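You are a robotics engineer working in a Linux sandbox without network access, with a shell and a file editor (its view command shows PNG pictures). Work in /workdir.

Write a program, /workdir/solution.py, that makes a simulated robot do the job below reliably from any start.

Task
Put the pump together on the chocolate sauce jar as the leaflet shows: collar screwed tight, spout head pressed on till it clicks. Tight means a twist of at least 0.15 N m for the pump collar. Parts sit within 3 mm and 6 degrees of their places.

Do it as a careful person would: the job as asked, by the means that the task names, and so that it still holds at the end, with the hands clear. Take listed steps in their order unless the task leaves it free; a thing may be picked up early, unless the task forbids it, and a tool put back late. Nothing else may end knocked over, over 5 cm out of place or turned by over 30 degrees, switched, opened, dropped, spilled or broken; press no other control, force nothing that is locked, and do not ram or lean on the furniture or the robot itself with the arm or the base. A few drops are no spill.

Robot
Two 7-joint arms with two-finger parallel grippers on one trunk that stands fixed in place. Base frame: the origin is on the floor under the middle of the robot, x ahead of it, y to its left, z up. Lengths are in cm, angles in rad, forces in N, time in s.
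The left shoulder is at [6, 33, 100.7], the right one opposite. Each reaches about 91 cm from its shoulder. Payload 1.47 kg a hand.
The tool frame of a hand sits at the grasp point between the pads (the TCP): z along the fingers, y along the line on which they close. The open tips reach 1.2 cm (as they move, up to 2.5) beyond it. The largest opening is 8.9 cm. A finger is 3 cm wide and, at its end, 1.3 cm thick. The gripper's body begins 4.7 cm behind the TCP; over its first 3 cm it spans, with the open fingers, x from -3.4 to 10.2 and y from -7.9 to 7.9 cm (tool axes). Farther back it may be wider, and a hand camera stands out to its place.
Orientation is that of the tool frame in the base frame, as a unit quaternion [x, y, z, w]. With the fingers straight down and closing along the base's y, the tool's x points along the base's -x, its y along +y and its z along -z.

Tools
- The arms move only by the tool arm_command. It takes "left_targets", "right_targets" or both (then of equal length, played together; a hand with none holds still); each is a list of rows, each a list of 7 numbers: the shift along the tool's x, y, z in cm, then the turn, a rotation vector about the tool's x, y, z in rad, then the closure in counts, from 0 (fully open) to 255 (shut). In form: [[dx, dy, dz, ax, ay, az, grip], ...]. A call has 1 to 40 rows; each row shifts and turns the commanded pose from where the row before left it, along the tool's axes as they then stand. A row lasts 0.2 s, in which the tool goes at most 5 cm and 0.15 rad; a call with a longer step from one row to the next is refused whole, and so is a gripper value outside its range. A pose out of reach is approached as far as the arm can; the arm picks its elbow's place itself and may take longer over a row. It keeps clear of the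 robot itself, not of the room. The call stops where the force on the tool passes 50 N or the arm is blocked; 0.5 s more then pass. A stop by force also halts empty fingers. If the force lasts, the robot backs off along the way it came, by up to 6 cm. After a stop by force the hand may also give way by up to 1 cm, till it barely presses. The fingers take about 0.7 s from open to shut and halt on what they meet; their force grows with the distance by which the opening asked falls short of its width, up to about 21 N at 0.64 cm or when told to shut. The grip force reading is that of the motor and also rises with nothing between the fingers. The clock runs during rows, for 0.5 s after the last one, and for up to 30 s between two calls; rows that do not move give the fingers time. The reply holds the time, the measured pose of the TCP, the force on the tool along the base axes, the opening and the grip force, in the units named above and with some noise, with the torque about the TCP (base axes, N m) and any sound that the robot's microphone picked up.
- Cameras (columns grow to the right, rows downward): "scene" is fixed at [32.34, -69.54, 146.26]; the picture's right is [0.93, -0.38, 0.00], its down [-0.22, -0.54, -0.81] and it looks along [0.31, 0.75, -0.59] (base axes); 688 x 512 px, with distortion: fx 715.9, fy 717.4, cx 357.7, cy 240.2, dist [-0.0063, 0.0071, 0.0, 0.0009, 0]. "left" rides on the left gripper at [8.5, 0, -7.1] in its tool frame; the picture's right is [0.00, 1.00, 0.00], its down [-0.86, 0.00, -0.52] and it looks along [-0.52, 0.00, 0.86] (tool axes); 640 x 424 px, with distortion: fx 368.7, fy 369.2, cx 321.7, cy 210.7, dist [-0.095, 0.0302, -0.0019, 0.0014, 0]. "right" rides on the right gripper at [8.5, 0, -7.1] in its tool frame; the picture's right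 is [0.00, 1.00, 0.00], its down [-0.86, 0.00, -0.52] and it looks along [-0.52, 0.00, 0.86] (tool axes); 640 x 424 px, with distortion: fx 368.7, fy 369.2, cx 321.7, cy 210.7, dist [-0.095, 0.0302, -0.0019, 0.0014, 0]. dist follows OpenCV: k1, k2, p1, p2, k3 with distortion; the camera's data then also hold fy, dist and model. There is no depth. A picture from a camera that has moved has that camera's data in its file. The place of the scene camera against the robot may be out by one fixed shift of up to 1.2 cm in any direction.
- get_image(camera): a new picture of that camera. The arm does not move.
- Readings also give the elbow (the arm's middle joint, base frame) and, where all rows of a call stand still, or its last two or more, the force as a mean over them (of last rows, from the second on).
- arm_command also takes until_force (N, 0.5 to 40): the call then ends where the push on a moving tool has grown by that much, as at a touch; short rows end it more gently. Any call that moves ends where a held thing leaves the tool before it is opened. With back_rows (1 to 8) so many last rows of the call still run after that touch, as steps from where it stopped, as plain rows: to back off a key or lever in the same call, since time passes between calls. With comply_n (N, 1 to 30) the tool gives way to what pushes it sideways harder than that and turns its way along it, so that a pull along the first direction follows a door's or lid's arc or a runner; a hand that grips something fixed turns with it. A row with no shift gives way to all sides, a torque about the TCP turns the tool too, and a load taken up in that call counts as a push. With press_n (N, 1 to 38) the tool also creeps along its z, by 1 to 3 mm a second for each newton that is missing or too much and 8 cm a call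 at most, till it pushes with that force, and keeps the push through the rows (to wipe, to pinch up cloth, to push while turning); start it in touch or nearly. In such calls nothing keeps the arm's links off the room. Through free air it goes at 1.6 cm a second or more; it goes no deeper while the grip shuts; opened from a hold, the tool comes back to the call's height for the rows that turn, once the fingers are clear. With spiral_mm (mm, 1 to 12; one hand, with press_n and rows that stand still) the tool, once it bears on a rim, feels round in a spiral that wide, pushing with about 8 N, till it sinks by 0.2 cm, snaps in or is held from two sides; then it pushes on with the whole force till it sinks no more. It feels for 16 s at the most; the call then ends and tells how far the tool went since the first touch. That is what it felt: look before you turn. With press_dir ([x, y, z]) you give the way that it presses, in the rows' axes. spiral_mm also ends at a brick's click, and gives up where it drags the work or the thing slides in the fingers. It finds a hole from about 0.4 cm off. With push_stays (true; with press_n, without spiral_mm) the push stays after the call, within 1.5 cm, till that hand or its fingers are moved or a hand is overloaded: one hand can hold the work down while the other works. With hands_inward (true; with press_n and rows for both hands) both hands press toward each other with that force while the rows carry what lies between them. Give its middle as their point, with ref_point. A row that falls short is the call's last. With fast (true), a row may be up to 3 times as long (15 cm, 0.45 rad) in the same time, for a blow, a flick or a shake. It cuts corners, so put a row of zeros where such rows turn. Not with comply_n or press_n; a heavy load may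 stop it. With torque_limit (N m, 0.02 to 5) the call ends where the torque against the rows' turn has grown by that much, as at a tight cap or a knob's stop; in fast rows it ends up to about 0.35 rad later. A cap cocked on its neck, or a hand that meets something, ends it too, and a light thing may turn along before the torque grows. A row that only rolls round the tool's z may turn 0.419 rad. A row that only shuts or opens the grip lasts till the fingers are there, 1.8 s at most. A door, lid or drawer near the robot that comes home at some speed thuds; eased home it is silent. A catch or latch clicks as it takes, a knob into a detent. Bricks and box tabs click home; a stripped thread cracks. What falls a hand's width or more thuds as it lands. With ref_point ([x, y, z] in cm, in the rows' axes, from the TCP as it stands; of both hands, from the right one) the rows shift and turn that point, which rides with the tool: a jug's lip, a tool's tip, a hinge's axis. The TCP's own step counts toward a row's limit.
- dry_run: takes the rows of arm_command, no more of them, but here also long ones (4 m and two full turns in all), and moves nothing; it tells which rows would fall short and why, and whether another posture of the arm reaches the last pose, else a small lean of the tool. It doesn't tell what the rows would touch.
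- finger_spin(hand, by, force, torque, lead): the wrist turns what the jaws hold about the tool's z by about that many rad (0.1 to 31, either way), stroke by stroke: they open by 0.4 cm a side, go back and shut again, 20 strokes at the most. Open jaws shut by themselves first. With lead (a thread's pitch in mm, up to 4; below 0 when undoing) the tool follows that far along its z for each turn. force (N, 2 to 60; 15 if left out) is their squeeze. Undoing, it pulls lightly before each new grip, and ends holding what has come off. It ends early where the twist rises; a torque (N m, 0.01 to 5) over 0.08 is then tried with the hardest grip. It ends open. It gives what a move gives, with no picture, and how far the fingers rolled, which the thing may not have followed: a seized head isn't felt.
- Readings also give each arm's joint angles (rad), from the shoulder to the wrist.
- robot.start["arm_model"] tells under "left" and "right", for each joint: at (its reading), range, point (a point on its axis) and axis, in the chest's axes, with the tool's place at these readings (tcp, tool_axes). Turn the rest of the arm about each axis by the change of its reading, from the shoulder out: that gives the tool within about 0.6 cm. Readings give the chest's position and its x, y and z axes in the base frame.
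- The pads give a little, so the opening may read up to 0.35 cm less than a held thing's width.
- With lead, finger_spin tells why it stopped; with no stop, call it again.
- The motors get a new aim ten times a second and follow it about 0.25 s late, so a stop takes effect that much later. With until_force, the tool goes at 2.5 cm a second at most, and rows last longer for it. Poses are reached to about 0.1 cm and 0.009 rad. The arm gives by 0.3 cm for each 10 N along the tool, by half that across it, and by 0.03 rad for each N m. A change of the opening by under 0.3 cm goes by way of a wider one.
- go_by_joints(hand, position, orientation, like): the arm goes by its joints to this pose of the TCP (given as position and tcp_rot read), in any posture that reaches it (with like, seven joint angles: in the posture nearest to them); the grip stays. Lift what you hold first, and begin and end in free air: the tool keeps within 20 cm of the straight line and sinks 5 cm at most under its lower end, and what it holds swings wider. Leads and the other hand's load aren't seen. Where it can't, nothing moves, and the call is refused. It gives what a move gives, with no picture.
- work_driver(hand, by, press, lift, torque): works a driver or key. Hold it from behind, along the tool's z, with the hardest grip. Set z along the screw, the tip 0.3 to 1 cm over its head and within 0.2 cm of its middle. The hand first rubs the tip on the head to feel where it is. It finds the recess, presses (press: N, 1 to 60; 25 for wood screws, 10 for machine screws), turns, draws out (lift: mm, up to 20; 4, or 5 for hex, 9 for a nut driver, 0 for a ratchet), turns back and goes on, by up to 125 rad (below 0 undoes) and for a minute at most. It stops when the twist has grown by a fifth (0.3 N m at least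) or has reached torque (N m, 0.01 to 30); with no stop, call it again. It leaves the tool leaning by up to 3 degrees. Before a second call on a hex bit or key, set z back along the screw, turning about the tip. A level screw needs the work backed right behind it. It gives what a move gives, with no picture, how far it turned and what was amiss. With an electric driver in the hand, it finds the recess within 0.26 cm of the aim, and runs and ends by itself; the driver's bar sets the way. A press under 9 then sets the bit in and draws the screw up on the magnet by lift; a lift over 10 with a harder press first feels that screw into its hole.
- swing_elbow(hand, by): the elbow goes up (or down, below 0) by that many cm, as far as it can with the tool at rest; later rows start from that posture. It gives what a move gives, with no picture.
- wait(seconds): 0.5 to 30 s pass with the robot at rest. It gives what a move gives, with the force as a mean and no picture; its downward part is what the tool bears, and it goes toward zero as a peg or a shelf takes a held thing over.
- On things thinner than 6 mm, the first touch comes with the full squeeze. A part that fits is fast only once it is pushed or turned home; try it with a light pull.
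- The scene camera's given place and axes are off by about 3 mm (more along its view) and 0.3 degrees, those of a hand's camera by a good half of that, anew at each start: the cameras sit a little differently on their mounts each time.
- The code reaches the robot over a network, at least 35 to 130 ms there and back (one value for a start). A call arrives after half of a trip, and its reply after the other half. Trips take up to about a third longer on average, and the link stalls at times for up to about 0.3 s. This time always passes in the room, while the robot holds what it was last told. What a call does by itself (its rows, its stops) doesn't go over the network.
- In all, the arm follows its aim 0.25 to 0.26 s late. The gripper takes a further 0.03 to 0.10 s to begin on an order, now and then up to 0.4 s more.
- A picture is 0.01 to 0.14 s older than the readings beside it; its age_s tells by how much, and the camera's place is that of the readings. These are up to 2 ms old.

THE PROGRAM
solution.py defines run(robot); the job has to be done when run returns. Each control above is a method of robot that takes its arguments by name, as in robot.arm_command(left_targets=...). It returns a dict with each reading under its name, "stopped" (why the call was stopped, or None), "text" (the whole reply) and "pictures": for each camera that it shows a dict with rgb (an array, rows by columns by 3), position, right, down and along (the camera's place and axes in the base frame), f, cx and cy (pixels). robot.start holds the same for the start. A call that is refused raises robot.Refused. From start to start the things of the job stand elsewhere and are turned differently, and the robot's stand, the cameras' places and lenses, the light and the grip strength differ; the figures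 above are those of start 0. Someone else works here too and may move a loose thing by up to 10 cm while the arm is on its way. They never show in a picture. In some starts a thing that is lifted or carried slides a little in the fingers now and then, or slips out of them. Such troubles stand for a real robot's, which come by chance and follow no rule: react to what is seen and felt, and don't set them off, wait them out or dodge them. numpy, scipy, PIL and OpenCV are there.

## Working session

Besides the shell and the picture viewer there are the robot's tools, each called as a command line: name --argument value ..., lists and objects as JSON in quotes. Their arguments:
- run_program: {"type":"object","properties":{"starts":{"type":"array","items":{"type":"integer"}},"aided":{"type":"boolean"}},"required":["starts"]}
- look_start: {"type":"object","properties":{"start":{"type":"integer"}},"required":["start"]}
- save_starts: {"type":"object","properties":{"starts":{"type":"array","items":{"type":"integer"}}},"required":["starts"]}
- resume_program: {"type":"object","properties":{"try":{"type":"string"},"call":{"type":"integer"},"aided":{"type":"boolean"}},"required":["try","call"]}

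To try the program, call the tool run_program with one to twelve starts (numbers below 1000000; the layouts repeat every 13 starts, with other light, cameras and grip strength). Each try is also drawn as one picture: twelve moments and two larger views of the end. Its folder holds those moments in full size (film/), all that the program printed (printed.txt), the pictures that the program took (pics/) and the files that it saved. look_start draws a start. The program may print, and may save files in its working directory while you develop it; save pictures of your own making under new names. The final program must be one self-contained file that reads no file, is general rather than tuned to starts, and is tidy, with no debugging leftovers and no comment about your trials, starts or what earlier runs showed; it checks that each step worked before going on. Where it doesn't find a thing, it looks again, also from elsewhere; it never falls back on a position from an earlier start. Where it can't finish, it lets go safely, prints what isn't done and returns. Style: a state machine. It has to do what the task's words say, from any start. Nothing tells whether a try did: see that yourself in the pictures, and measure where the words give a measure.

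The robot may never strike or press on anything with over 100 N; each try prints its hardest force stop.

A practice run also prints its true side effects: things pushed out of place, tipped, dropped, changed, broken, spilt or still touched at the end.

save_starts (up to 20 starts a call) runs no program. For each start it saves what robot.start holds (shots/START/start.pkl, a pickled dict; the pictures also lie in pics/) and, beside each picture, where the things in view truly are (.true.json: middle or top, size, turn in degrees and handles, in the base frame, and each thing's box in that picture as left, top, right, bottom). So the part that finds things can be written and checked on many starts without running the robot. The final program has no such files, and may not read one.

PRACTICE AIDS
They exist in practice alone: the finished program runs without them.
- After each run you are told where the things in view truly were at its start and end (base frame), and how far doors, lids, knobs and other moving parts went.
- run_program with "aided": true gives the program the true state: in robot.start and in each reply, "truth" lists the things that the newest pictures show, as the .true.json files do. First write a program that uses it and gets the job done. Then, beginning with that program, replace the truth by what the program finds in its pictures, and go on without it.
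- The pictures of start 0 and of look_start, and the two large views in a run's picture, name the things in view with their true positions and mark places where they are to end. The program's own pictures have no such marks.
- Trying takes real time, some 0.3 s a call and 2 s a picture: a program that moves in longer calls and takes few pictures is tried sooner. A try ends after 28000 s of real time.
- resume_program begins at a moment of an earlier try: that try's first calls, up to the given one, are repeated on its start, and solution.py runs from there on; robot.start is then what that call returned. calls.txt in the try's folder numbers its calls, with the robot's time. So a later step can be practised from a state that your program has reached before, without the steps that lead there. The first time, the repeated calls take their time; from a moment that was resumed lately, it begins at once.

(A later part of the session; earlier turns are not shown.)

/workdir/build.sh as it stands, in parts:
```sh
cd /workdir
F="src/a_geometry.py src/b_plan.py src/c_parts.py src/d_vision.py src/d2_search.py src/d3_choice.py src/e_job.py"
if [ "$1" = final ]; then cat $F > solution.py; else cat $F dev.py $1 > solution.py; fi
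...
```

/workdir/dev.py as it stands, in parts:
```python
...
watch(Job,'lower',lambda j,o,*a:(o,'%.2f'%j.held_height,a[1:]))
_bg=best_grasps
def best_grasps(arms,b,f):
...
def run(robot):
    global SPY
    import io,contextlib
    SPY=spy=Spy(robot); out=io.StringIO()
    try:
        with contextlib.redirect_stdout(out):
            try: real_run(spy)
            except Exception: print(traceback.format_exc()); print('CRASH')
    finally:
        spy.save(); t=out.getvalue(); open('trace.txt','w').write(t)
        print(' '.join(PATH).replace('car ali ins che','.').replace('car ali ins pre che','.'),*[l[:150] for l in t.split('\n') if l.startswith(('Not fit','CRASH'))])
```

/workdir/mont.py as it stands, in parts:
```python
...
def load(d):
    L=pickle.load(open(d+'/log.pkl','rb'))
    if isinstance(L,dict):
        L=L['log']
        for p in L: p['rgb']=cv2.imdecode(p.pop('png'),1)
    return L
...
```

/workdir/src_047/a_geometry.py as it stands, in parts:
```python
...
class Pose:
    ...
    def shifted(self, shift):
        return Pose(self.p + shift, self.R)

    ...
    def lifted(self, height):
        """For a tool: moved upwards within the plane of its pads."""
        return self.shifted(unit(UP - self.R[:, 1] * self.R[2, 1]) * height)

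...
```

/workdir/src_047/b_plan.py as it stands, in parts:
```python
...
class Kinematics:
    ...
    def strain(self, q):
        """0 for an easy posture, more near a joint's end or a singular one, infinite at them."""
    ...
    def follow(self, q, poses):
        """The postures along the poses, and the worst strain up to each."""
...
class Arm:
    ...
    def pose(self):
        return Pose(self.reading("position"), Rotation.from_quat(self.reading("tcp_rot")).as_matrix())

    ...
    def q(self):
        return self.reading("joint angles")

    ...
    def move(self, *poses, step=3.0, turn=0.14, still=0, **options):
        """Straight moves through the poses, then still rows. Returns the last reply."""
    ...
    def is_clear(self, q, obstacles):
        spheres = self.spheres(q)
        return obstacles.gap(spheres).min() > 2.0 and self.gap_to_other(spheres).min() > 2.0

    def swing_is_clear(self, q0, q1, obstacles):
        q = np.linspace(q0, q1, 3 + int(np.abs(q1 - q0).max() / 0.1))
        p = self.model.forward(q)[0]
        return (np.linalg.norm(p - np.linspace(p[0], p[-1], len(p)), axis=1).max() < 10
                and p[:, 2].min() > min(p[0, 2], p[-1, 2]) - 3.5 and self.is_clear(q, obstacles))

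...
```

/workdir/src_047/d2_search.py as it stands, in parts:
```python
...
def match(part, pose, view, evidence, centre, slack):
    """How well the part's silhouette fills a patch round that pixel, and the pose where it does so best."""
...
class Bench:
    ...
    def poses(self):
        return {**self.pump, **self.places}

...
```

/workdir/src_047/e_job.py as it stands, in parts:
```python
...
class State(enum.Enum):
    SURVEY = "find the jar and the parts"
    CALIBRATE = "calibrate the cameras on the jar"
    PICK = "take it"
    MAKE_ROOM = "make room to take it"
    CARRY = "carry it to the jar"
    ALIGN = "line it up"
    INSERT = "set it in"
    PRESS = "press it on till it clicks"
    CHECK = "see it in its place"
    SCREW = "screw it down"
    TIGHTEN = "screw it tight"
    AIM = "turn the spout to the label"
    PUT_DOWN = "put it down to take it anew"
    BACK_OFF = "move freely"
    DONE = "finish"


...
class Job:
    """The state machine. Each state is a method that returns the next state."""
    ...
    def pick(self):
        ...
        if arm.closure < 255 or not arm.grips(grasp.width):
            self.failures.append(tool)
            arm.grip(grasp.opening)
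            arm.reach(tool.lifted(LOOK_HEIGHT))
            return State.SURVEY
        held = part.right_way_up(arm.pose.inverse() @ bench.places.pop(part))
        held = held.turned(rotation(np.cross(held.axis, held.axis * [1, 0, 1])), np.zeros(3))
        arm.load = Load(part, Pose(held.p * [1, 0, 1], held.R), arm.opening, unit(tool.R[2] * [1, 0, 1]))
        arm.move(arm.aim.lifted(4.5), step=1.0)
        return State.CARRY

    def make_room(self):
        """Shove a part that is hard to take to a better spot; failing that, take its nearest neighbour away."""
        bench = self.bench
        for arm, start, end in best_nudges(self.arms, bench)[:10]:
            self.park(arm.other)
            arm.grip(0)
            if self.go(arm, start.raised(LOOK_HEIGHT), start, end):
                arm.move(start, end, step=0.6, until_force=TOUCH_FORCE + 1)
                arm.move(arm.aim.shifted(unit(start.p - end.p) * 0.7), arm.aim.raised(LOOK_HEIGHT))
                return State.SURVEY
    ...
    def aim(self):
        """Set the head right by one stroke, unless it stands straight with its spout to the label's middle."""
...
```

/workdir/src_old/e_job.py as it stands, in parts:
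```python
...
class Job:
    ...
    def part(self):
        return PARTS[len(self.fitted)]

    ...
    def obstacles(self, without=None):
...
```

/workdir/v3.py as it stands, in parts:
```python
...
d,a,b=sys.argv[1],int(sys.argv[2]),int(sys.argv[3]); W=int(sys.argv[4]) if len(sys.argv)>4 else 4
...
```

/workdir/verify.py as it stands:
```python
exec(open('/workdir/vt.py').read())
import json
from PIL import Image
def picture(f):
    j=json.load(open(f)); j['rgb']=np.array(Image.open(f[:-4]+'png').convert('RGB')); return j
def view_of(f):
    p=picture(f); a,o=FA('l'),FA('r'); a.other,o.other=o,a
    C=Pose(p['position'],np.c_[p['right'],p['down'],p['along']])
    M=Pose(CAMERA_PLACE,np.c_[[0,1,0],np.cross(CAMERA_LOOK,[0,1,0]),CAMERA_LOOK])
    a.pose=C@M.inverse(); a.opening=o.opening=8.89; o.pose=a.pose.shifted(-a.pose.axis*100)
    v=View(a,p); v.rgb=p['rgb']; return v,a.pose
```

run_program --starts '[300,301,302,303,304,305,306,307,308,309,310,311]'

```text
start 300: the program ran to its end; ended at 665 s after 443 calls; force stops 0; side effects: none; picture: runs/047_start300/film.png
truly, at the start (base frame, cm): pump barrel middle [69.2, 30.6, 76.3], turned -115.0 degrees; pump spring middle [68.4, 19.3, 76.8], turned -32.0 degrees; pump plunger middle [67.5, 15.0, 79.0], turned -90.0 degrees; pump collar middle [61.6, 12.2, 76.2], turned -50.0 degrees; spout head middle [65.7, -25.6, 76.3], turned -11.0 degrees
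truly, at the end (base frame, cm): pump plunger middle [74.5, 1.1, 90.9], turned -112.0 degrees; pump collar middle [74.5, 1.1, 88.8], turned -84.0 degrees; spout head middle [72.3, 1.1, 95.4], turned -91.0 degrees

start 301: the program ran to its end; ended at 687 s after 448 calls; force stops 0; side effects: none; picture: runs/047_start301/film.png
truly, at the start (base frame, cm): pump barrel middle [62.0, 26.6, 76.3], turned -122.0 degrees; pump spring middle [61.0, 19.5, 76.8], turned 99.0 degrees; pump plunger middle [67.5, 20.0, 79.0], turned -90.0 degrees; pump collar middle [71.9, -19.2, 76.2], turned -12.0 degrees; spout head middle [62.1, 5.5, 76.3], turned 110.0 degrees; chocolate sauce jar middle [74.5, 6.0, 81.7], turned -90.0 degrees
truly, at the end (base frame, cm): pump plunger middle [75.1, 6.0, 90.9], turned 165.0 degrees; pump collar middle [75.1, 6.0, 88.8], turned 4.0 degrees; spout head middle [72.9, 6.2, 95.5], turned -94.0 degrees

start 302: the program ran to its end; ended at 696 s after 454 calls; force stops 0; side effects: none; picture: runs/047_start302/film.png
truly, at the start (base frame, cm): pump barrel middle [67.8, 27.6, 76.3], turned 44.0 degrees; pump spring middle [55.1, 10.4, 76.8], turned 111.0 degrees; pump plunger middle [62.5, 15.0, 79.0], turned -90.0 degrees; pump collar middle [56.9, -2.2, 76.2], turned 125.0 degrees; spout head middle [63.0, -25.1, 76.3], turned -132.0 degrees
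truly, at the end (base frame, cm): pump plunger middle [69.4, 1.1, 90.9], turned -118.0 degrees; pump collar middle [69.4, 1.1, 88.8], turned 143.0 degrees; spout head middle [67.2, 1.2, 95.5], turned -92.0 degrees

start 303: the program ran to its end; ended at 706 s after 477 calls; force stops 0; side effects: none; picture: runs/047_start303/film.png
truly, at the start (base frame, cm): pump barrel middle [57.0, -4.8, 76.3], turned -168.0 degrees; pump spring middle [74.1, 10.5, 76.8], turned 99.0 degrees; pump plunger middle [62.5, 15.0, 79.0], turned -90.0 degrees; pump collar middle [68.7, -18.8, 76.2], turned 135.0 degrees; spout head middle [71.7, -30.8, 76.3], turned -92.0 degrees; chocolate sauce jar middle [69.5, 1.0, 81.7], turned -90.0 degrees
truly, at the end (base frame, cm): pump plunger middle [69.9, 1.1, 90.9], turned -123.0 degrees; pump collar middle [69.9, 1.1, 88.8], turned 150.0 degrees; spout head middle [67.7, 1.2, 95.4], turned -94.0 degrees

start 304: the program ran to its end; ended at 768 s after 489 calls; force stops 0; side effects: none; picture: runs/047_start304/film.png
truly, at the start (base frame, cm): pump barrel middle [57.0, -8.5, 76.2], turned -75.0 degrees; pump spring middle [59.0, 26.9, 76.8], turned -86.0 degrees; pump plunger middle [62.5, 10.0, 79.0], turned -90.0 degrees; pump collar middle [66.7, -25.4, 76.2], turned -136.0 degrees; spout head middle [55.8, -23.2, 76.3], turned -177.0 degrees; chocolate sauce jar middle [69.5, -4.0, 81.7], turned -90.0 degrees
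truly, at the end (base frame, cm): pump plunger middle [69.8, -3.8, 90.9], turned -120.0 degrees; pump collar middle [69.8, -3.8, 88.8], turned -152.0 degrees; spout head middle [67.6, -3.7, 95.4], turned -92.0 degrees

start 305: the program ran to its end; ended at 721 s after 429 calls; force stops 0; side effects: none; picture: runs/047_start305/film.png
truly, at the start (base frame, cm): pump barrel middle [63.3, 46.8, 76.3], turned -58.0 degrees; pump spring middle [74.8, 36.9, 76.8], turned -3.0 degrees; pump plunger middle [62.5, 30.0, 79.0], turned -90.0 degrees; pump collar middle [77.8, 1.4, 76.2], turned 52.0 degrees; spout head middle [69.8, -7.9, 76.3], turned 90.0 degrees
truly, at the end (base frame, cm): pump plunger middle [69.6, 16.0, 90.9], turned -17.0 degrees; pump collar middle [69.6, 15.9, 88.8], turned 6.0 degrees; spout head middle [67.4, 16.0, 95.6], turned -91.0 degrees

start 306: the program ran to its end; ended at 681 s after 458 calls; force stops 0; side effects: none; picture: runs/047_start306/film.png
truly, at the start (base frame, cm): pump barrel middle [68.3, 34.4, 76.3], turned 148.0 degrees; pump spring middle [58.2, 18.8, 76.8], turned 135.0 degrees; pump plunger middle [62.5, 25.0, 79.0], turned -90.0 degrees; pump collar middle [81.3, -7.3, 76.2], turned -165.0 degrees; spout head middle [56.0, 8.8, 76.3], turned -92.0 degrees
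truly, at the end (base frame, cm): pump plunger middle [70.0, 11.0, 90.9], turned -120.0 degrees; pump collar middle [70.0, 11.0, 88.8], turned -144.0 degrees; spout head middle [67.8, 11.2, 95.5], turned -94.0 degrees

start 307: the program ran to its end; ended at 707 s after 477 calls; force stops 0; side effects: none; picture: runs/047_start307/film.png
truly, at the start (base frame, cm): pump barrel middle [63.7, -1.2, 76.3], turned -151.0 degrees; pump spring middle [61.6, 15.1, 76.8], turned 160.0 degrees; pump plunger middle [67.5, 15.0, 79.0], turned -90.0 degrees; pump collar middle [73.0, -9.8, 76.2], turned 88.0 degrees; spout head middle [63.7, -12.3, 76.3], turned 102.0 degrees; chocolate sauce jar middle [74.5, 1.0, 81.7], turned -90.0 degrees
truly, at the end (base frame, cm): pump plunger middle [74.6, 1.0, 90.9], turned -159.0 degrees; pump collar middle [74.6, 1.0, 88.8], turned 43.0 degrees; spout head middle [72.3, 1.1, 95.5], turned -91.0 degrees

start 308: the program ran to its end; ended at 792 s after 487 calls; force stops 0; side effects: none; picture: runs/047_start308/film.png
truly, at the start (base frame, cm): pump barrel middle [69.9, 27.0, 76.3], turned 122.0 degrees; pump spring middle [70.3, 7.5, 76.8], turned 18.0 degrees; pump plunger middle [62.5, 10.0, 79.0], turned -90.0 degrees; pump collar middle [55.1, -12.0, 76.2], turned 46.0 degrees; spout head middle [71.0, -19.3, 76.3], turned 175.0 degrees; chocolate sauce jar middle [69.5, -4.0, 81.7], turned -90.0 degrees
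truly, at the end (base frame, cm): pump plunger middle [69.9, -3.8, 90.9], turned -115.0 degrees; pump collar middle [69.9, -3.8, 88.8], turned 60.0 degrees; spout head middle [67.7, -3.7, 95.5], turned -93.0 degrees

start 309: the program ran to its end; ended at 698 s after 447 calls; force stops 0; side effects: none; picture: runs/047_start309/film.png
truly, at the start (base frame, cm): pump barrel middle [73.6, 21.2, 76.3], turned -123.0 degrees; pump spring middle [60.7, 15.0, 76.8], turned -13.0 degrees; pump plunger middle [62.5, 10.0, 79.0], turned -90.0 degrees; pump collar middle [59.0, -19.0, 76.2], turned 139.0 degrees; spout head middle [69.2, -34.0, 76.3], turned 96.0 degrees
truly, at the end (base frame, cm): pump plunger middle [69.7, -3.8, 90.9], turned -129.0 degrees; pump collar middle [69.6, -3.8, 88.8], turned 151.0 degrees; spout head middle [67.4, -3.8, 95.4], turned -92.0 degrees

start 310: the program ran to its end; ended at 1463 s after 882 calls; force stops 0; side effects: pump head on the floor; picture: runs/047_start310/film.png
truly, at the start (base frame, cm): pump barrel middle [57.4, -3.8, 76.3], turned -180.0 degrees; pump spring middle [67.2, 25.9, 76.8], turned -35.0 degrees; pump plunger middle [62.5, 10.0, 79.0], turned -90.0 degrees; pump collar middle [73.3, -19.0, 76.2], turned -118.0 degrees; spout head middle [56.2, -21.4, 76.3], turned 51.0 degrees; chocolate sauce jar middle [69.5, -4.0, 81.7], turned -90.0 degrees
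truly, at the end (base frame, cm): pump plunger middle [69.4, -4.0, 90.9], turned 2.0 degrees; pump collar middle [69.4, -4.0, 88.8], turned -115.0 degrees; spout head middle [29.1, -29.3, 1.5], turned -179.0 degrees
Not fitted: spout head. At the spout head, could not see it in its place.

start 311: the program ran to its end; ended at 669 s after 431 calls; force stops 0; side effects: none; picture: runs/047_start311/film.png
truly, at the start (base frame, cm): pump barrel middle [61.6, 3.3, 76.2], turned -80.0 degrees; pump spring middle [64.5, -4.6, 76.8], turned -178.0 degrees; pump plunger middle [67.5, 10.0, 79.0], turned -90.0 degrees; pump collar middle [71.1, -15.1, 76.2], turned -109.0 degrees; spout head middle [75.0, -25.8, 76.3], turned 105.0 degrees
truly, at the end (base frame, cm): pump plunger middle [74.7, -3.8, 90.9], turned -51.0 degrees; pump collar middle [74.7, -3.8, 88.8], turned -128.0 degrees; spout head middle [72.5, -3.7, 95.5], turned -93.0 degrees
```

```bash
cd /workdir; python3 v2.py 047 300:74.5:1.1:-91 301:75.1:6:-94 302:69.4:1.1:-92 303:69.9:1.1:-94 304:69.8:-3.8:-92 305:69.6:15.9:-91 306:70:11:-94 307:74.6:1:-91 308:69.9:-3.8:-93 309:69.6:-3.8:-92 310:69.4:-4:-90 311:74.7:-3.8:-93; cat v3.py; grep -n get_image runs/047_start310/calls.txt | awk '{printf "%d:%s@%s ",NR,$1,$2}' | cut -c1-1500
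```

```text
300 SS..c..cp.x.cp.x..p.x.cp.x.cppppppcp.x.c.. label -0.8 spout -1 diff -0.2
301 SS..c..cpcxccp.x..p.x.cp.x.cppppppcp.x.c.. label -3.4 spout -4 diff -0.6
302 SS..c..cpcSSp.x.cp.x..p.x.cp.x.cppppppcp.x.c. label -1.5 spout -2 diff -0.5
303 SS..c..cp.x.cp.x..p.x.cp.x.cppppppcp.x.c.. label -3.9 spout -4 diff -0.1
304 SS..c..cp.x.cp.SSp.x..p.x.cp.x.cppppppcp.x.c.. label -2.4 spout -2 diff 0.4
305 SS..c..cp.x.cp.x..p.x.cp.x.cppppppcp.x.c.. label -2.1 spout -1 diff 1.1
306 SS..c..cp.x..x.cp.x..p.x.cpp.x.cppppppcp.x.c.. label -4.1 spout -4 diff 0.1
307 SS..c..cpcxccp.x..p.x.cp.x.cppppppcp.x.c.. label -1.6 spout -1 diff 0.6
308 SS..c..cp.x..x.cp.SSp.x..p.x.cpSSp.x.cppppppcp.x.c.. label -3.5 spout -3 diff 0.5
309 SS..c..cp.x.cp.x..p.x.cp.x.cppppppcp.x.c.. label -2.4 spout -2 diff 0.4
310 SS..c..cpcSSSSp.x.cp.x..pcSSpcSSpSSp.x.cp.x.cppppppcpcSSSSSScSSSSSScSSSSSScSSSSSScSSSSSScSSSSSScSSSSSScSSSSSScSSSSSScSSSSSScSSSSSScSSSSSScSSSSSScSSSSSS label 0.3 spout 0 diff -0.3
311 SS..c..cp.x.cp.x..p.x.cp.x.cppppppcp.x.c.. label -3.3 spout -3 diff 0.3
import sys,glob,cv2,numpy as np
d,a,b=sys.argv[1],int(sys.argv[2]),int(sys.argv[3]); W=int(sys.argv[4]) if len(sys.argv)>4 else 4
F=sorted(f for f in glob.glob(f'/workdir/runs/{d}/pics/*.png') if 'scene' not in f and '/000_' not in f)[a:b]
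R=[]
for f in F:
    im=cv2.resize(cv2.imread(f),(352,233),interpolation=cv2.INTER_AREA); cv2.putText(im,f.split('/')[-1][:-4],(4,16),0,.5,(0,255,255),1); R.append(im)
while len(R)%W: R.append(R[0]*0)
cv2.imwrite('/workdir/v/a.png',np.vstack([np.hstack(R[k:k+W]) for k in range(0,len(R),W)]))
1:2:2@6.6 2:13:13@19.5 3:16:16@31.8 4:18:18@35.5 5:27:27@44.7 6:45:45@67.1 7:47:47@70.0 8:56:56@79.4 9:68:68@98.4 10:88:88@127.2 11:95:95@134.7 12:104:104@143.9 13:106:106@153.8 14:108:108@156.5 15:112:112@167.8 16:118:118@180.0 17:128:128@195.0 18:129:129@195.3 19:149:149@235.0 20:158:158@248.2 21:165:165@259.6 22:175:175@273.4 23:176:176@273.9 24:191:191@291.5 25:194:194@299.0 26:212:212@321.9 27:221:221@331.5 28:223:223@335.0 29:232:232@352.8 30:252:252@383.9 31:255:255@389.2 32:264:264@398.4 33:268:268@412.3 34:285:285@438.0 35:287:287@439.9 36:291:291@451.4 37:302:302@466.1 38:312:312@479.4 39:313:313@479.8 40:332:332@504.1 41:348:348@525.6 42:354:354@536.8 43:363:363@549.6 44:364:364@550.0 45:391:391@585.8 46:403:403@601.1 47:423:423@642.2 48:442:442@681.8 49:461:461@722.1 50:480:480@766.4 51:487:487@780.5 52:519:519@820.5 53:538:538@847.7 54:550:550@870.6 55:552:552@882.0 56:559:559@889.8 57:565:565@895.5 58:567:567@897.3 59:569:569@900.5 60:571:571@903.3 61:578:578@914.6 62:584:584@928.9 63:586:586@933.1 64:588:588@936.0 65:590:590@938.6 66:592:592@941.0 67:594:594@943.9 68:602:602@958.7 69:604:604@968.3 70:606:606@972.2 71:608:608@974.5 72:614:614@981.6 73:616:616@983.8 74:618:618@985.7 75:625:625@999.3 76:632:632@1016.3 77:634:634@1019.8 78:636:636@1021.9 79:638:638@1023.8 80:640:640@1026.9 81:642:642@1029.6 82:650:650@1043.0 83:652:652@1055.4 84:657:657@1060.9 85:659:659@1063.8 86:661:661@1066.4 87:663:663@1069.5 88:665:665@1072.4 89:672:672@1085.3 90:674:674@1096.
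```

View /workdir/runs/047_start310/film.png

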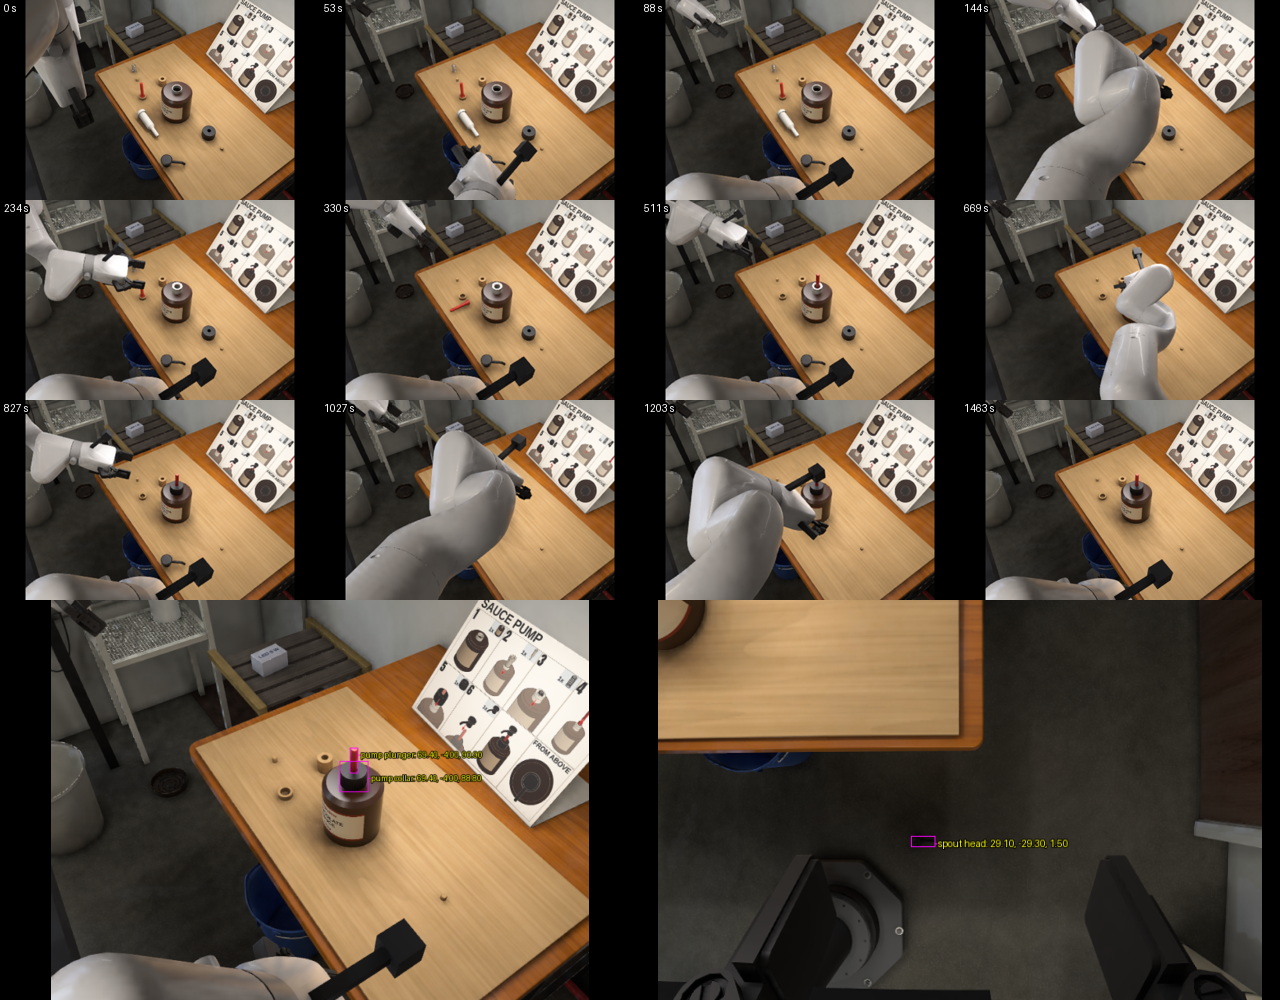

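```bash
cd /workdir && sed -n 528,551p runs/047_start310/calls.txt | tr '\n' '|'; echo; python3 v3.py 047_start310 51 56 3; python3 - <<'E'
import json,glob
F=sorted(f for f in glob.glob('/workdir/runs/047_start310/pics/*.json') if 'scene' not in f and '/000_' not in f)[51:55]
for f in F: d=json.load(open(f)); print(f[-16:],{k:d[k] for k in d if k in('position','along')})
E
for r in 042_start115 046_start115; do awk '/STATE PICK spout/{c++} c==1' runs/$r/trace.txt | sed -n '1,/STATE ALIGN/p' | grep -v "^  > grasps" | cut -c1-140 | tail -14; done
```

```text
528 836.4 s arm_command|529 837.5 s arm_command|530 839.2 s go_by_joints|531 840.4 s go_by_joints|532 841.7 s go_by_joints|533 843.0 s go_by_joints|534 844.2 s go_by_joints|535 845.5 s go_by_joints|536 846.7 s go_by_joints|537 847.5 s arm_command|538 847.7 s get_image|539 851.5 s arm_command|540 854.5 s arm_command|541 855.9 s arm_command|542 857.5 s arm_command|543 859.2 s go_by_joints|544 860.7 s go_by_joints|545 861.9 s arm_command|546 862.9 s arm_command|547 865.9 s arm_command|548 869.3 s arm_command|549 870.5 s arm_command|550 870.6 s get_image|551 881.8 s arm_command|
cs/571_left.json {'position': [55.0, 4.32, 105.98], 'along': [0.5936, -0.352, -0.7237]}
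s/591_right.json {'position': [53.68, -19.66, 96.06], 'along': [-0.2302, 0.0766, -0.9701]}
s/604_right.json {'position': [61.0, -18.31, 106.01], 'along': [0.3456, 0.5988, -0.7226]}
cs/606_left.json {'position': [55.3, 15.0, 116.66], 'along': [0.1494, 0.0065, -0.9887]}
  > see_loose spout head True [ 54.57 -20.08  74.85] ERR [-0.02 -0.16  0.1 ] tilt 0/0 yaw -39/-39 cpu 1.6
  #413 t=618.8 arm_c r 2  [ 54.61 -20.04  84.18] az 161.3 tilt 45.0 F [0.4, 0.1, -0.1] M [0.0, -0.02, 0.0] w 5.95 0.1
  #414 t=621.8 arm_c r 6 {'until_force': 5} [ 54.46 -20.07  78.13] az 161.3 tilt 45.0 F [-0.3, -1.2, 0.2] M [-0.03, 0.01, -0.02] w 5.95 0.1
  #415 t=622.9 arm_c r 1  [ 54.47 -20.07  78.16] az 161.4 tilt 45.0 F [0.3, -0.6, 0.6] M [-0.02, 0.0, 0.03] w 3.76 20.8
  #416 t=624.5 arm_c r 5  [ 54.54 -20.14  82.68] az 161.3 tilt 45.0 F [0.6, -0.5, -0.4] M [0.04, -0.01, -0.03] w 3.76 20.8
STATE CARRY spout head call 416
  #417 t=626.3 go_by r 0  [ 56.55 -18.35  85.96] az 142.1 tilt 31.6 F [1.2, 0.1, -0.4] M [-0.01, 0.02, 0.06] w 3.7 21.0 q [-0.39  0.93  0.91
  #418 t=627.7 go_by r 0  [ 58.47 -16.39  89.32] az 116.7 tilt 16.7 F [-0.2, 0.2, -0.1] M [0.01, 0.03, -0.03] w 3.7 20.9 q [-0.52  0.92  1.1
  #419 t=629.0 go_by r 0  [ 60.41 -14.55  92.62] az 92.4 tilt 2.5 F [-0.9, -0.4, 0.4] M [0.03, 0.02, 0.01] w 3.7 21.1 q [-0.61  0.87  1.33  
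  #420 t=630.4 go_by r 0  [ 62.41 -12.54  95.92] az 69.1 tilt 14.4 F [0.4, -0.4, -0.1] M [-0.02, 0.0, -0.03] w 3.7 21.3 q [-0.72  0.81  1.44
  #421 t=631.7 go_by r 0  [ 64.46 -10.69  99.27] az 44.0 tilt 30.1 F [0.1, 0.1, -0.5] M [-0.01, -0.01, 0.0] w 3.7 21.0 q [-0.83  0.86  1.55 
  #422 t=633.1 go_by r 0  [ 66.33  -8.8  102.55] az 25.2 tilt 45.0 F [-0.4, -0.2, -0.9] M [0.02, 0.02, 0.01] w 3.7 20.8 q [-0.88  0.95  1.6 
  #423 t=633.8 arm_c r 1  [ 66.33  -8.79 102.54] az 25.2 tilt 45.1 F [-1.0, 0.0, -0.6] M [-0.03, 0.01, 0.01] w 3.7 20.9
STATE ALIGN spout head call 423
  > see_loose spout head True [ 54.53 -20.08  74.85] ERR [ 0.05 -0.06  0.1 ] tilt 0/0 yaw -39/-39 cpu 4.1
  #461 t=733.8 arm_c r 2  [ 54.51 -20.07  84.11] az 161.5 tilt 44.9 F [-0.6, -1.0, -0.2] M [0.02, -0.03, 0.01] w 5.94 0.0
  #462 t=736.8 arm_c r 6 {'until_force': 5} [ 54.51 -19.96  78.14] az 161.5 tilt 44.9 F [0.1, 0.5, 0.0] M [-0.02, -0.01, -0.01] w 5.94 0.0
  #463 t=738.4 arm_c r 1  [ 54.53 -19.97  78.17] az 161.5 tilt 44.9 F [-0.1, 0.4, 0.4] M [-0.01, 0.02, 0.03] w 3.76 21.2
  #464 t=740.0 arm_c r 5  [ 54.54 -20.07  82.67] az 161.5 tilt 44.8 F [-0.7, 0.0, 0.5] M [-0.02, -0.02, 0.01] w 3.76 21.3
STATE CARRY spout head call 464
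  #465 t=741.6 go_by r 0  [ 56.4  -18.32  85.94] az 142.1 tilt 31.5 F [0.0, 0.4, -0.3] M [0.01, 0.02, -0.01] w 3.76 20.6 q [-0.4   0.94  0.9
  #466 t=743.0 go_by r 0  [ 58.28 -16.5   89.35] az 116.7 tilt 17.1 F [0.4, 0.1, -0.6] M [0.02, 0.02, 0.01] w 3.76 20.7 q [-0.52  0.9   1.17
  #467 t=744.3 go_by r 0  [ 60.14 -14.71  92.62] az 92.5 tilt 2.5 F [-0.1, -0.4, -0.2] M [0.02, -0.01, -0.01] w 3.76 20.8 q [-0.63  0.87  1.
  #468 t=745.6 go_by r 0  [ 62.1  -12.86  95.89] az 68.8 tilt 14.2 F [0.4, 0.8, 0.0] M [-0.01, 0.0, 0.04] w 3.76 20.9 q [-0.74  0.83  1.46  
  #469 t=747.0 go_by r 0  [ 63.96 -11.04  99.23] az 43.9 tilt 30.0 F [0.7, -0.2, 0.2] M [0.02, 0.0, 0.01] w 3.76 20.4 q [-0.85  0.86  1.57  
  #470 t=748.4 go_by r 0  [ 65.84  -9.29 102.63] az 24.8 tilt 44.9 F [0.1, 0.4, -0.4] M [-0.01, -0.02, 0.01] w 3.76 20.4 q [-0.91  0.92  1.6
  #471 t=749.1 arm_c r 1  [ 65.84  -9.29 102.62] az 24.8 tilt 44.8 F [0.8, 0.2, 0.1] M [-0.03, -0.02, -0.02] w 3.76 21.1
STATE ALIGN spout head call 471
```

View /workdir/v/a.png

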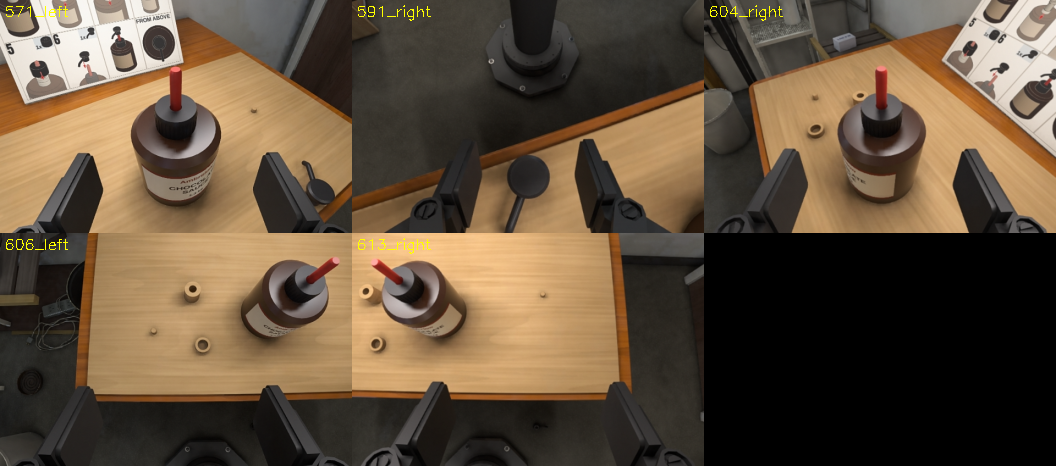

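```bash
cd /workdir && cat > drops.py <<'E'
import glob,re,pickle,sys,numpy as np
TN={'barrel':'pump barrel','spring':'pump spring','plunger':'pump plunger','collar':'pump collar','spout':'spout head'}
for d in sorted(glob.glob('runs/0[2-9]*_start*')):
    if len(sys.argv)>1 and not d.startswith('runs/'+sys.argv[1]): continue
    try: L=open(d+'/trace.txt').read().split('\n')
    except: continue
    log=None
    for i,l in enumerate(L):
        m=re.match(r'STATE BACK_OFF (\w+).*call (\d+)',l)
        if not m: continue
        P=[x for x in L[max(0,i-6):i] if re.match(r'  #\d+ t=',x)]
        if len(P)<2: continue
        g=float(re.search(r' w \S+ (\S+)',P[-1])[1]); w=float(re.search(r' w (\S+)',P[-1])[1])
        if not(g<8 or w<.4): continue
        pos=[np.array(re.search(r'\[([-\d. ]+)\] az',x)[1].split(),float) for x in P[-2:]]
        log=log or pickle.load(open(d+'/log.pkl','rb'))['log']
        nx=[p for p in log if p['call']>int(m[2]) and TN[m[1]] in p['seen']]
        if not nx: print(d[5:],m[1],'lost'); continue
        c=np.array(nx[0]['truth'][TN[m[1]]]['centre']); mid=(pos[0]+pos[1])/2
        print(d[5:].replace('_start',':'),m[1],'h %.0f'%(mid[2]-77),'went %.1f'%np.linalg.norm((c-mid)[:2]),end=' | ')
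E
python3 drops.py
```

```text
029:23 spring h 19 went 2.4 | 029:24 spout h 9 went 4.5 | 030:1 barrel h 40 went 26.8 | 031:12 barrel h 15 went 48.2 | Traceback (most recent call last):
  File "/workdir/drops.py", line 16, in <module>
    log=log or pickle.load(open(d+'/log.pkl','rb'))['log']
                           ~~~~^^^^^^^^^^^^^^^^^^^
FileNotFoundError: [Errno 2] No such file or directory: 'runs/031_start2/log.pkl'
```

```bash
cd /workdir && sed -i "s#    try: L=open(d+'/trace.txt').read().split('\\\\n')#    try: L=open(d+'/trace.txt').read().split('\\\\n'); open(d+'/log.pkl')#" drops.py && python3 drops.py; echo; ls runs/*/trace.txt | wc -l; cat inject.py | head -30
```

```text
029:23 spring h 19 went 2.4 | 029:24 spout h 9 went 4.5 | 030:1 barrel h 40 went 26.8 | 031:12 barrel h 15 went 48.2 | 031:5 barrel h 11 went 2.7 | 031:5 spring h 14 went 4.9 | 031:5 plunger h 18 went 0.8 | 031:5 collar h 23 went 0.3 | 031:5 spout h 16 went 4.3 | 031:9 barrel h 14 went 5.1 | 031:9 spring h 9 went 4.2 | 031:9 plunger h 22 went 5.9 | 031:9 plunger h 3 went 2.1 | 031:9 collar h 16 went 0.4 | 031:9 spout h 16 went 3.9 | 032:1 barrel h 40 went 26.8 | 032:1 barrel h 10 went 29.7 | 032:10 barrel h 10 went 10.8 | 032:10 spring h 9 went 0.1 | 032:10 plunger h 8 went 3.6 | 032:10 plunger h 15 went 2.7 | 032:10 collar h 24 went 9.1 | 032:10 collar h 3 went 1.6 | 032:11 barrel h 6 went 7.2 | 032:11 spring h 14 went 2.3 | 032:11 plunger h 17 went 1.3 | 032:11 spout h 17 went 3.9 | 032:23 barrel h 14 went 2.3 | 032:23 spring h 17 went 1.1 | 032:23 plunger h 17 went 6.4 | 032:23 collar h 3 went 0.7 | 032:23 collar h 24 went 6.8 | 032:23 spout h 3 went 2.1 | 032:3 spring h 10 went 3.2 | 032:3 spout h 15 went 3.6 | 032:4 barrel h 17 went 4.1 | 032:4 spring h 11 went 0.3 | 032:4 spring h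 30 went 57.1 | 032:4 spring h 30 went 30.5 | 032:4 spring h 27 went 46.6 | 032:4 spring h 22 went 23.3 | 032:4 spring h 23 went 22.1 | 032:4 collar h 16 went 3.7 | 032:6 barrel h 15 went 8.1 | 032:6 spring h 14 went 3.2 | 032:6 plunger h 17 went 6.9 | 032:6 spout h 16 went 1.4 | 033:26 collar h 12 went 8.6 | 033:27 barrel h 3 went 5.4 | 033:30 plunger h 8 went 0.1 | 033:33 plunger h 21 went 7.2 | 033:35 plunger h 17 went 1.7 | 033:36 barrel h 7 went 3.8 | 036:111 barrel h 3 went 2.9 | 036:112 spout h 7 went 2.0 | 042:116 spring h 4 went 0.1 | 042:123 barrel h 3 went 2.5 | 042:123 barrel h 6 went 2.8 | 046:115 spring h 14 went 7.7 | 046:9 spring h 7 went 1.6 | 046:9 plunger h 8 went 0.1 | 
117
# practice only: lets go of parts in mid-carry
RNG=None; PLAN={}; DROPS=Counter()
CHANCE=0.8; MOST=1
def HOOK(name,k):
    global RNG
    if RNG is None: RNG=np.random.default_rng(int(abs(SPY.start['left_position'][0]*1000+SPY.start['right_position'][1]*77777))+SEED)
    arm=JOB.arm
    if not arm.load or SPY.tag not in('carry','align') or name=='get_image': return
    part=arm.load.part
    if id(arm.load) not in PLAN:
        PLAN[id(arm.load)]=[arm.load,RNG.uniform(1,26) if DROPS[part]<MOST and RNG.random()<CHANCE else 1e9]
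    plan=PLAN[id(arm.load)]; grip=int(255*(1-(arm.load.width+.9)/FULL_OPENING))
    rows=k.get(arm.hand+'_targets')
    if rows:
        for i,row in enumerate(rows):
            plan[1]-=np.linalg.norm(row[:3])
            if plan[1]<0: row[6]=grip
    elif name=='go_by_joints' and k['hand']==arm.hand:
        plan[1]-=max(2,np.linalg.norm(arm.pose.p-k['position']))
        if plan[1]<0: SPY.r.arm_command(**{arm.hand+'_targets':[[0,0,0,0,0,0,grip]]})
    if plan[1]<0: DROPS[part]+=1; print('   !! INJECT',part.name,arm.pose.p); PATH.append('*')
SEED=1
```

```bash
cd /workdir && python3 - <<'E'
s=open('src/b_plan.py').read()
s=s.replace('''    def swing_is_clear(self, q0, q1, obstacles):''','''    def free_run(self, poses, obstacles):
        """As many of the poses as the arm can follow from here with ease and well clear of everything."""
        postures, strains = self.model.follow(self.q[None], poses)
        free = [strain[0] < 2.2 and self.is_clear(q, obstacles) for q, strain in zip(postures, strains)]
        return poses[:[*free, False].index(False)]

    def swing_is_clear(self, q0, q1, obstacles):''')
open('src/b_plan.py','w').write(s)
s=open('src/e_job.py').read()
s=s.replace('''        arm.move(arm.aim.lifted(4.5), step=1.0)
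        return State.CARRY
''','''        arm.move(arm.aim.lifted(4.5), step=1.0)
        return State.DRAW_IN

    def draw_in(self):
        """Bring a part that was taken near the table's front edge well over the board, as far as the way is free."""
        arm, bench = self.arm, self.bench
        short = bench.jar.p[0] - 5 - (arm.pose @ arm.load.held).p[0]
        lines = [[arm.aim.shifted([x, x * drift, 0]) for x in np.arange(1.5, short, 1.5)] for drift in (0, -0.7, 0.7)]
        if line := max((arm.free_run(line, bench.obstacles()) for line in lines), key=len):
            arm.move(line[-1], step=2.0)
        return State.CARRY
''')
s=s.replace('''    CARRY = "carry it to the jar"\n''','''    DRAW_IN = "bring it away from the table's edge"\n    CARRY = "carry it to the jar"\n''')
open('src/e_job.py','w').write(s)
s=open('dev.py').read()
s=s.replace("' '.join(PATH).replace(","' '.join(PATH).replace(' dra','').replace(")
s=s.replace("_bg=best_grasps","""_di=Job.draw_in
def draw_in(j):
    e=lambda:(j.arm.pose@j.arm.load.held).p[0]-j.bench.jar.p[0]+18.5
    a=e(); o=_di(j); print('  > edge %s %.0f %.0f'%(j.bench.part.name[:4],a,e())); return o
Job.draw_in=draw_in
_bg=best_grasps""",1)
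open('dev.py','w').write(s)
E
bash build.sh; awk 'length>120' src/*.py | wc -l; python3 smoke.py 2>&1 | tail -2
```

```text
0
59.607250080046455 0
[69.56 -4.04 87.3 ]
```

run_program --starts '[310,131,132,133,134,135,136,137,138,139,140,142]' --aided true

```text
start 310: the program ran to its end; ended at 735 s after 463 calls; force stops 0; side effects: none; picture: runs/048_start310/film.png
truly, at the start (base frame, cm): pump barrel middle [57.4, -3.8, 76.3], turned -180.0 degrees; pump spring middle [67.2, 25.9, 76.8], turned -35.0 degrees; pump plunger middle [62.5, 10.0, 79.0], turned -90.0 degrees; pump collar middle [73.3, -19.0, 76.2], turned -118.0 degrees; spout head middle [56.2, -21.4, 76.3], turned 51.0 degrees; chocolate sauce jar middle [69.5, -4.0, 81.7], turned -90.0 degrees
truly, at the end (base frame, cm): pump plunger middle [69.3, -3.8, 90.9], turned -126.0 degrees; pump collar middle [69.3, -3.9, 88.8], turned -116.0 degrees; spout head middle [67.1, -3.8, 95.4], turned -91.0 degrees
sur cal PICK0 . PICK1 . PICK2 . PICK3 . scr tig che PICK4 . aim aim

start 131: the program ran to its end; ended at 697 s after 452 calls; force stops 0; side effects: none; picture: runs/048_start131/film.png
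truly, at the start (base frame, cm): pump barrel middle [69.2, 30.6, 76.3], turned -115.0 degrees; pump spring middle [68.4, 19.3, 76.8], turned -32.0 degrees; pump plunger middle [67.5, 15.0, 79.0], turned -90.0 degrees; pump collar middle [61.6, 12.2, 76.2], turned -50.0 degrees; spout head middle [65.7, -25.6, 76.3], turned -11.0 degrees
truly, at the end (base frame, cm): pump plunger middle [74.7, 1.0, 90.9], turned -115.0 degrees; pump collar middle [74.7, 0.9, 88.8], turned -84.0 degrees; spout head middle [72.5, 1.1, 95.4], turned -93.0 degrees
sur cal PICK0 . PICK1 . PICK2 . PICK3 . scr tig che PICK4 . aim aim

start 132: the program ran to its end; ended at 660 s after 437 calls; force stops 0; side effects: none; picture: runs/048_start132/film.png
truly, at the start (base frame, cm): pump barrel middle [62.0, 26.6, 76.3], turned -122.0 degrees; pump spring middle [61.0, 19.5, 76.8], turned 99.0 degrees; pump plunger middle [67.5, 20.0, 79.0], turned -90.0 degrees; pump collar middle [71.9, -19.2, 76.2], turned -12.0 degrees; spout head middle [62.1, 5.5, 76.3], turned 110.0 degrees; chocolate sauce jar middle [74.5, 6.0, 81.7], turned -90.0 degrees
truly, at the end (base frame, cm): pump plunger middle [74.5, 6.1, 90.9], turned -177.0 degrees; pump collar middle [74.6, 6.1, 88.8], turned 2.0 degrees; spout head middle [72.3, 6.2, 95.5], turned -93.0 degrees
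sur cal PICK0 . PICK1 . PICK2 . PICK3 . scr tig che PICK4 . aim aim

start 133: the program ran to its end; ended at 673 s after 430 calls; force stops 0; side effects: none; picture: runs/048_start133/film.png
truly, at the start (base frame, cm): pump barrel middle [67.8, 27.6, 76.3], turned 44.0 degrees; pump spring middle [55.1, 10.4, 76.8], turned 111.0 degrees; pump plunger middle [62.5, 15.0, 79.0], turned -90.0 degrees; pump collar middle [56.9, -2.2, 76.2], turned 125.0 degrees; spout head middle [63.0, -25.1, 76.3], turned -132.0 degrees
truly, at the end (base frame, cm): pump plunger middle [69.4, 1.1, 90.9], turned -115.0 degrees; pump collar middle [69.4, 1.1, 88.8], turned 143.0 degrees; spout head middle [67.2, 1.1, 95.5], turned -90.0 degrees
sur cal PICK0 . PICK1 . PICK2 . PICK3 . scr tig che PICK4 . aim aim

start 134: the program ran to its end; ended at 714 s after 479 calls; force stops 0; side effects: none; picture: runs/048_start134/film.png
truly, at the start (base frame, cm): pump barrel middle [57.0, -4.8, 76.3], turned -168.0 degrees; pump spring middle [74.1, 10.5, 76.8], turned 99.0 degrees; pump plunger middle [62.5, 15.0, 79.0], turned -90.0 degrees; pump collar middle [68.7, -18.8, 76.2], turned 135.0 degrees; spout head middle [71.7, -30.8, 76.3], turned -92.0 degrees; chocolate sauce jar middle [69.5, 1.0, 81.7], turned -90.0 degrees; sauce pump board middle [73.5, 1.0, 76.1], turned -90.0 degrees
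truly, at the end (base frame, cm): pump plunger middle [69.6, 1.3, 90.9], turned -123.0 degrees; pump collar middle [69.6, 1.2, 88.8], turned 135.0 degrees; spout head middle [67.4, 1.4, 95.5], turned -94.0 degrees
sur cal PICK0 . PICK1 . PICK2 . PICK3 . scr tig che PICK4 . aim aim

start 135: the program ran to its end; ended at 719 s after 474 calls; force stops 0; side effects: none; picture: runs/048_start135/film.png
truly, at the start (base frame, cm): pump barrel middle [57.0, -8.5, 76.2], turned -75.0 degrees; pump spring middle [59.0, 26.9, 76.8], turned -86.0 degrees; pump plunger middle [62.5, 10.0, 79.0], turned -90.0 degrees; pump collar middle [66.7, -25.4, 76.2], turned -136.0 degrees; spout head middle [55.8, -23.2, 76.3], turned -177.0 degrees; chocolate sauce jar middle [69.5, -4.0, 81.7], turned -90.0 degrees
truly, at the end (base frame, cm): pump plunger middle [69.5, -3.8, 90.9], turned -119.0 degrees; pump collar middle [69.4, -3.8, 88.8], turned -153.0 degrees; spout head middle [67.3, -3.7, 95.5], turned -92.0 degrees
sur cal PICK0 . PICK1 . PICK2 . PICK3 . scr tig che PICK4 . aim aim

start 136: the program ran to its end; ended at 748 s after 437 calls; force stops 0; side effects: none; picture: runs/048_start136/film.png
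truly, at the start (base frame, cm): pump barrel middle [63.3, 46.8, 76.3], turned -58.0 degrees; pump spring middle [74.8, 36.9, 76.8], turned -3.0 degrees; pump plunger middle [62.5, 30.0, 79.0], turned -90.0 degrees; pump collar middle [77.8, 1.4, 76.2], turned 52.0 degrees; spout head middle [69.8, -7.9, 76.3], turned 90.0 degrees; chocolate sauce jar middle [69.5, 16.0, 81.7], turned -90.0 degrees
truly, at the end (base frame, cm): pump plunger middle [69.7, 15.9, 90.9], turned -36.0 degrees; pump collar middle [69.7, 15.8, 88.8], turned 17.0 degrees; spout head middle [67.5, 15.9, 95.5], turned -92.0 degrees
sur cal PICK0 . PICK1 bac che sur PICK1 . PICK2 . PICK3 . scr tig che PICK4 . aim aim

start 137: the program ran to its end; ended at 857 s after 568 calls; force stops 0; side effects: none; picture: runs/048_start137/film.png
truly, at the start (base frame, cm): pump barrel middle [68.3, 34.4, 76.3], turned 148.0 degrees; pump spring middle [58.2, 18.8, 76.8], turned 135.0 degrees; pump plunger middle [62.5, 25.0, 79.0], turned -90.0 degrees; pump collar middle [81.3, -7.3, 76.2], turned -165.0 degrees; spout head middle [56.0, 8.8, 76.3], turned -92.0 degrees; chocolate sauce jar middle [69.5, 11.0, 81.7], turned -90.0 degrees
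truly, at the end (base frame, cm): pump plunger middle [69.9, 11.0, 90.9], turned -37.0 degrees; pump collar middle [69.8, 11.0, 88.8], turned -144.0 degrees; spout head middle [67.7, 11.1, 95.5], turned -93.0 degrees
sur cal PICK0 car bac che sur PICK0 . PICK1 . PICK2 car bac che sur PICK2 car put sur PICK2 . PICK3 . scr tig che PICK4 . aim aim

start 138: the program ran to its end; ended at 828 s after 512 calls; force stops 0; side effects: none; picture: runs/048_start138/film.png
truly, at the start (base frame, cm): pump barrel middle [63.7, -1.2, 76.3], turned -151.0 degrees; pump spring middle [61.6, 15.1, 76.8], turned 160.0 degrees; pump plunger middle [67.5, 15.0, 79.0], turned -90.0 degrees; pump collar middle [73.0, -9.8, 76.2], turned 88.0 degrees; spout head middle [63.7, -12.3, 76.3], turned 102.0 degrees; chocolate sauce jar middle [74.5, 1.0, 81.7], turned -90.0 degrees
truly, at the end (base frame, cm): pump plunger middle [74.7, 0.9, 90.9], turned -156.0 degrees; pump collar middle [74.8, 0.9, 88.8], turned 114.0 degrees; spout head middle [72.5, 0.9, 95.4], turned -91.0 degrees
sur cal PICK0 . PICK1 car bac che sur PICK1 . PICK2 . PICK3 sur PICK3 . scr tig che PICK4 . aim aim

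start 139: the program ran to its end; ended at 672 s after 436 calls; force stops 0; side effects: none; picture: runs/048_start139/film.png
truly, at the start (base frame, cm): pump barrel middle [69.9, 27.0, 76.3], turned 122.0 degrees; pump spring middle [70.3, 7.5, 76.8], turned 18.0 degrees; pump plunger middle [62.5, 10.0, 79.0], turned -90.0 degrees; pump collar middle [55.1, -12.0, 76.2], turned 46.0 degrees; spout head middle [71.0, -19.3, 76.3], turned 175.0 degrees; chocolate sauce jar middle [69.5, -4.0, 81.7], turned -90.0 degrees; sauce pump board middle [73.5, -4.0, 76.1], turned -90.0 degrees
truly, at the end (base frame, cm): pump plunger middle [69.6, -3.9, 90.9], turned -120.0 degrees; pump collar middle [69.6, -3.9, 88.8], turned 59.0 degrees; spout head middle [67.4, -3.7, 95.5], turned -93.0 degrees
sur cal PICK0 . PICK1 . PICK2 . PICK3 . scr tig che PICK4 . aim aim

start 140: the program ran to its end; ended at 719 s after 459 calls; force stops 0; side effects: none; picture: runs/048_start140/film.png
truly, at the start (base frame, cm): pump barrel middle [73.6, 21.2, 76.3], turned -123.0 degrees; pump spring middle [60.7, 15.0, 76.8], turned -13.0 degrees; pump plunger middle [62.5, 10.0, 79.0], turned -90.0 degrees; pump collar middle [59.0, -19.0, 76.2], turned 139.0 degrees; spout head middle [69.2, -34.0, 76.3], turned 96.0 degrees; chocolate sauce jar middle [69.5, -4.0, 81.7], turned -90.0 degrees
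truly, at the end (base frame, cm): pump plunger middle [69.4, -3.8, 90.9], turned -111.0 degrees; pump collar middle [69.4, -3.9, 88.8], turned 155.0 degrees; spout head middle [67.2, -3.8, 95.5], turned -90.0 degrees
sur cal PICK0 . PICK1 . PICK2 . PICK3 . scr tig che PICK4 . aim aim

start 142: the program ran to its end; ended at 727 s after 448 calls; force stops 0; side effects: none; picture: runs/048_start142/film.png
truly, at the start (base frame, cm): pump barrel middle [61.6, 3.3, 76.2], turned -80.0 degrees; pump spring middle [64.5, -4.6, 76.8], turned -178.0 degrees; pump plunger middle [67.5, 10.0, 79.0], turned -90.0 degrees; pump collar middle [71.1, -15.1, 76.2], turned -109.0 degrees; spout head middle [75.0, -25.8, 76.3], turned 105.0 degrees
truly, at the end (base frame, cm): pump plunger middle [74.4, -3.8, 90.9], turned -48.0 degrees; pump collar middle [74.4, -3.9, 88.8], turned -157.0 degrees; spout head middle [72.2, -3.9, 95.5], turned -90.0 degrees
sur cal PICK0 . PICK1 . PICK2 . PICK3 bac che sur PICK3 . scr tig che PICK4 . aim aim
```

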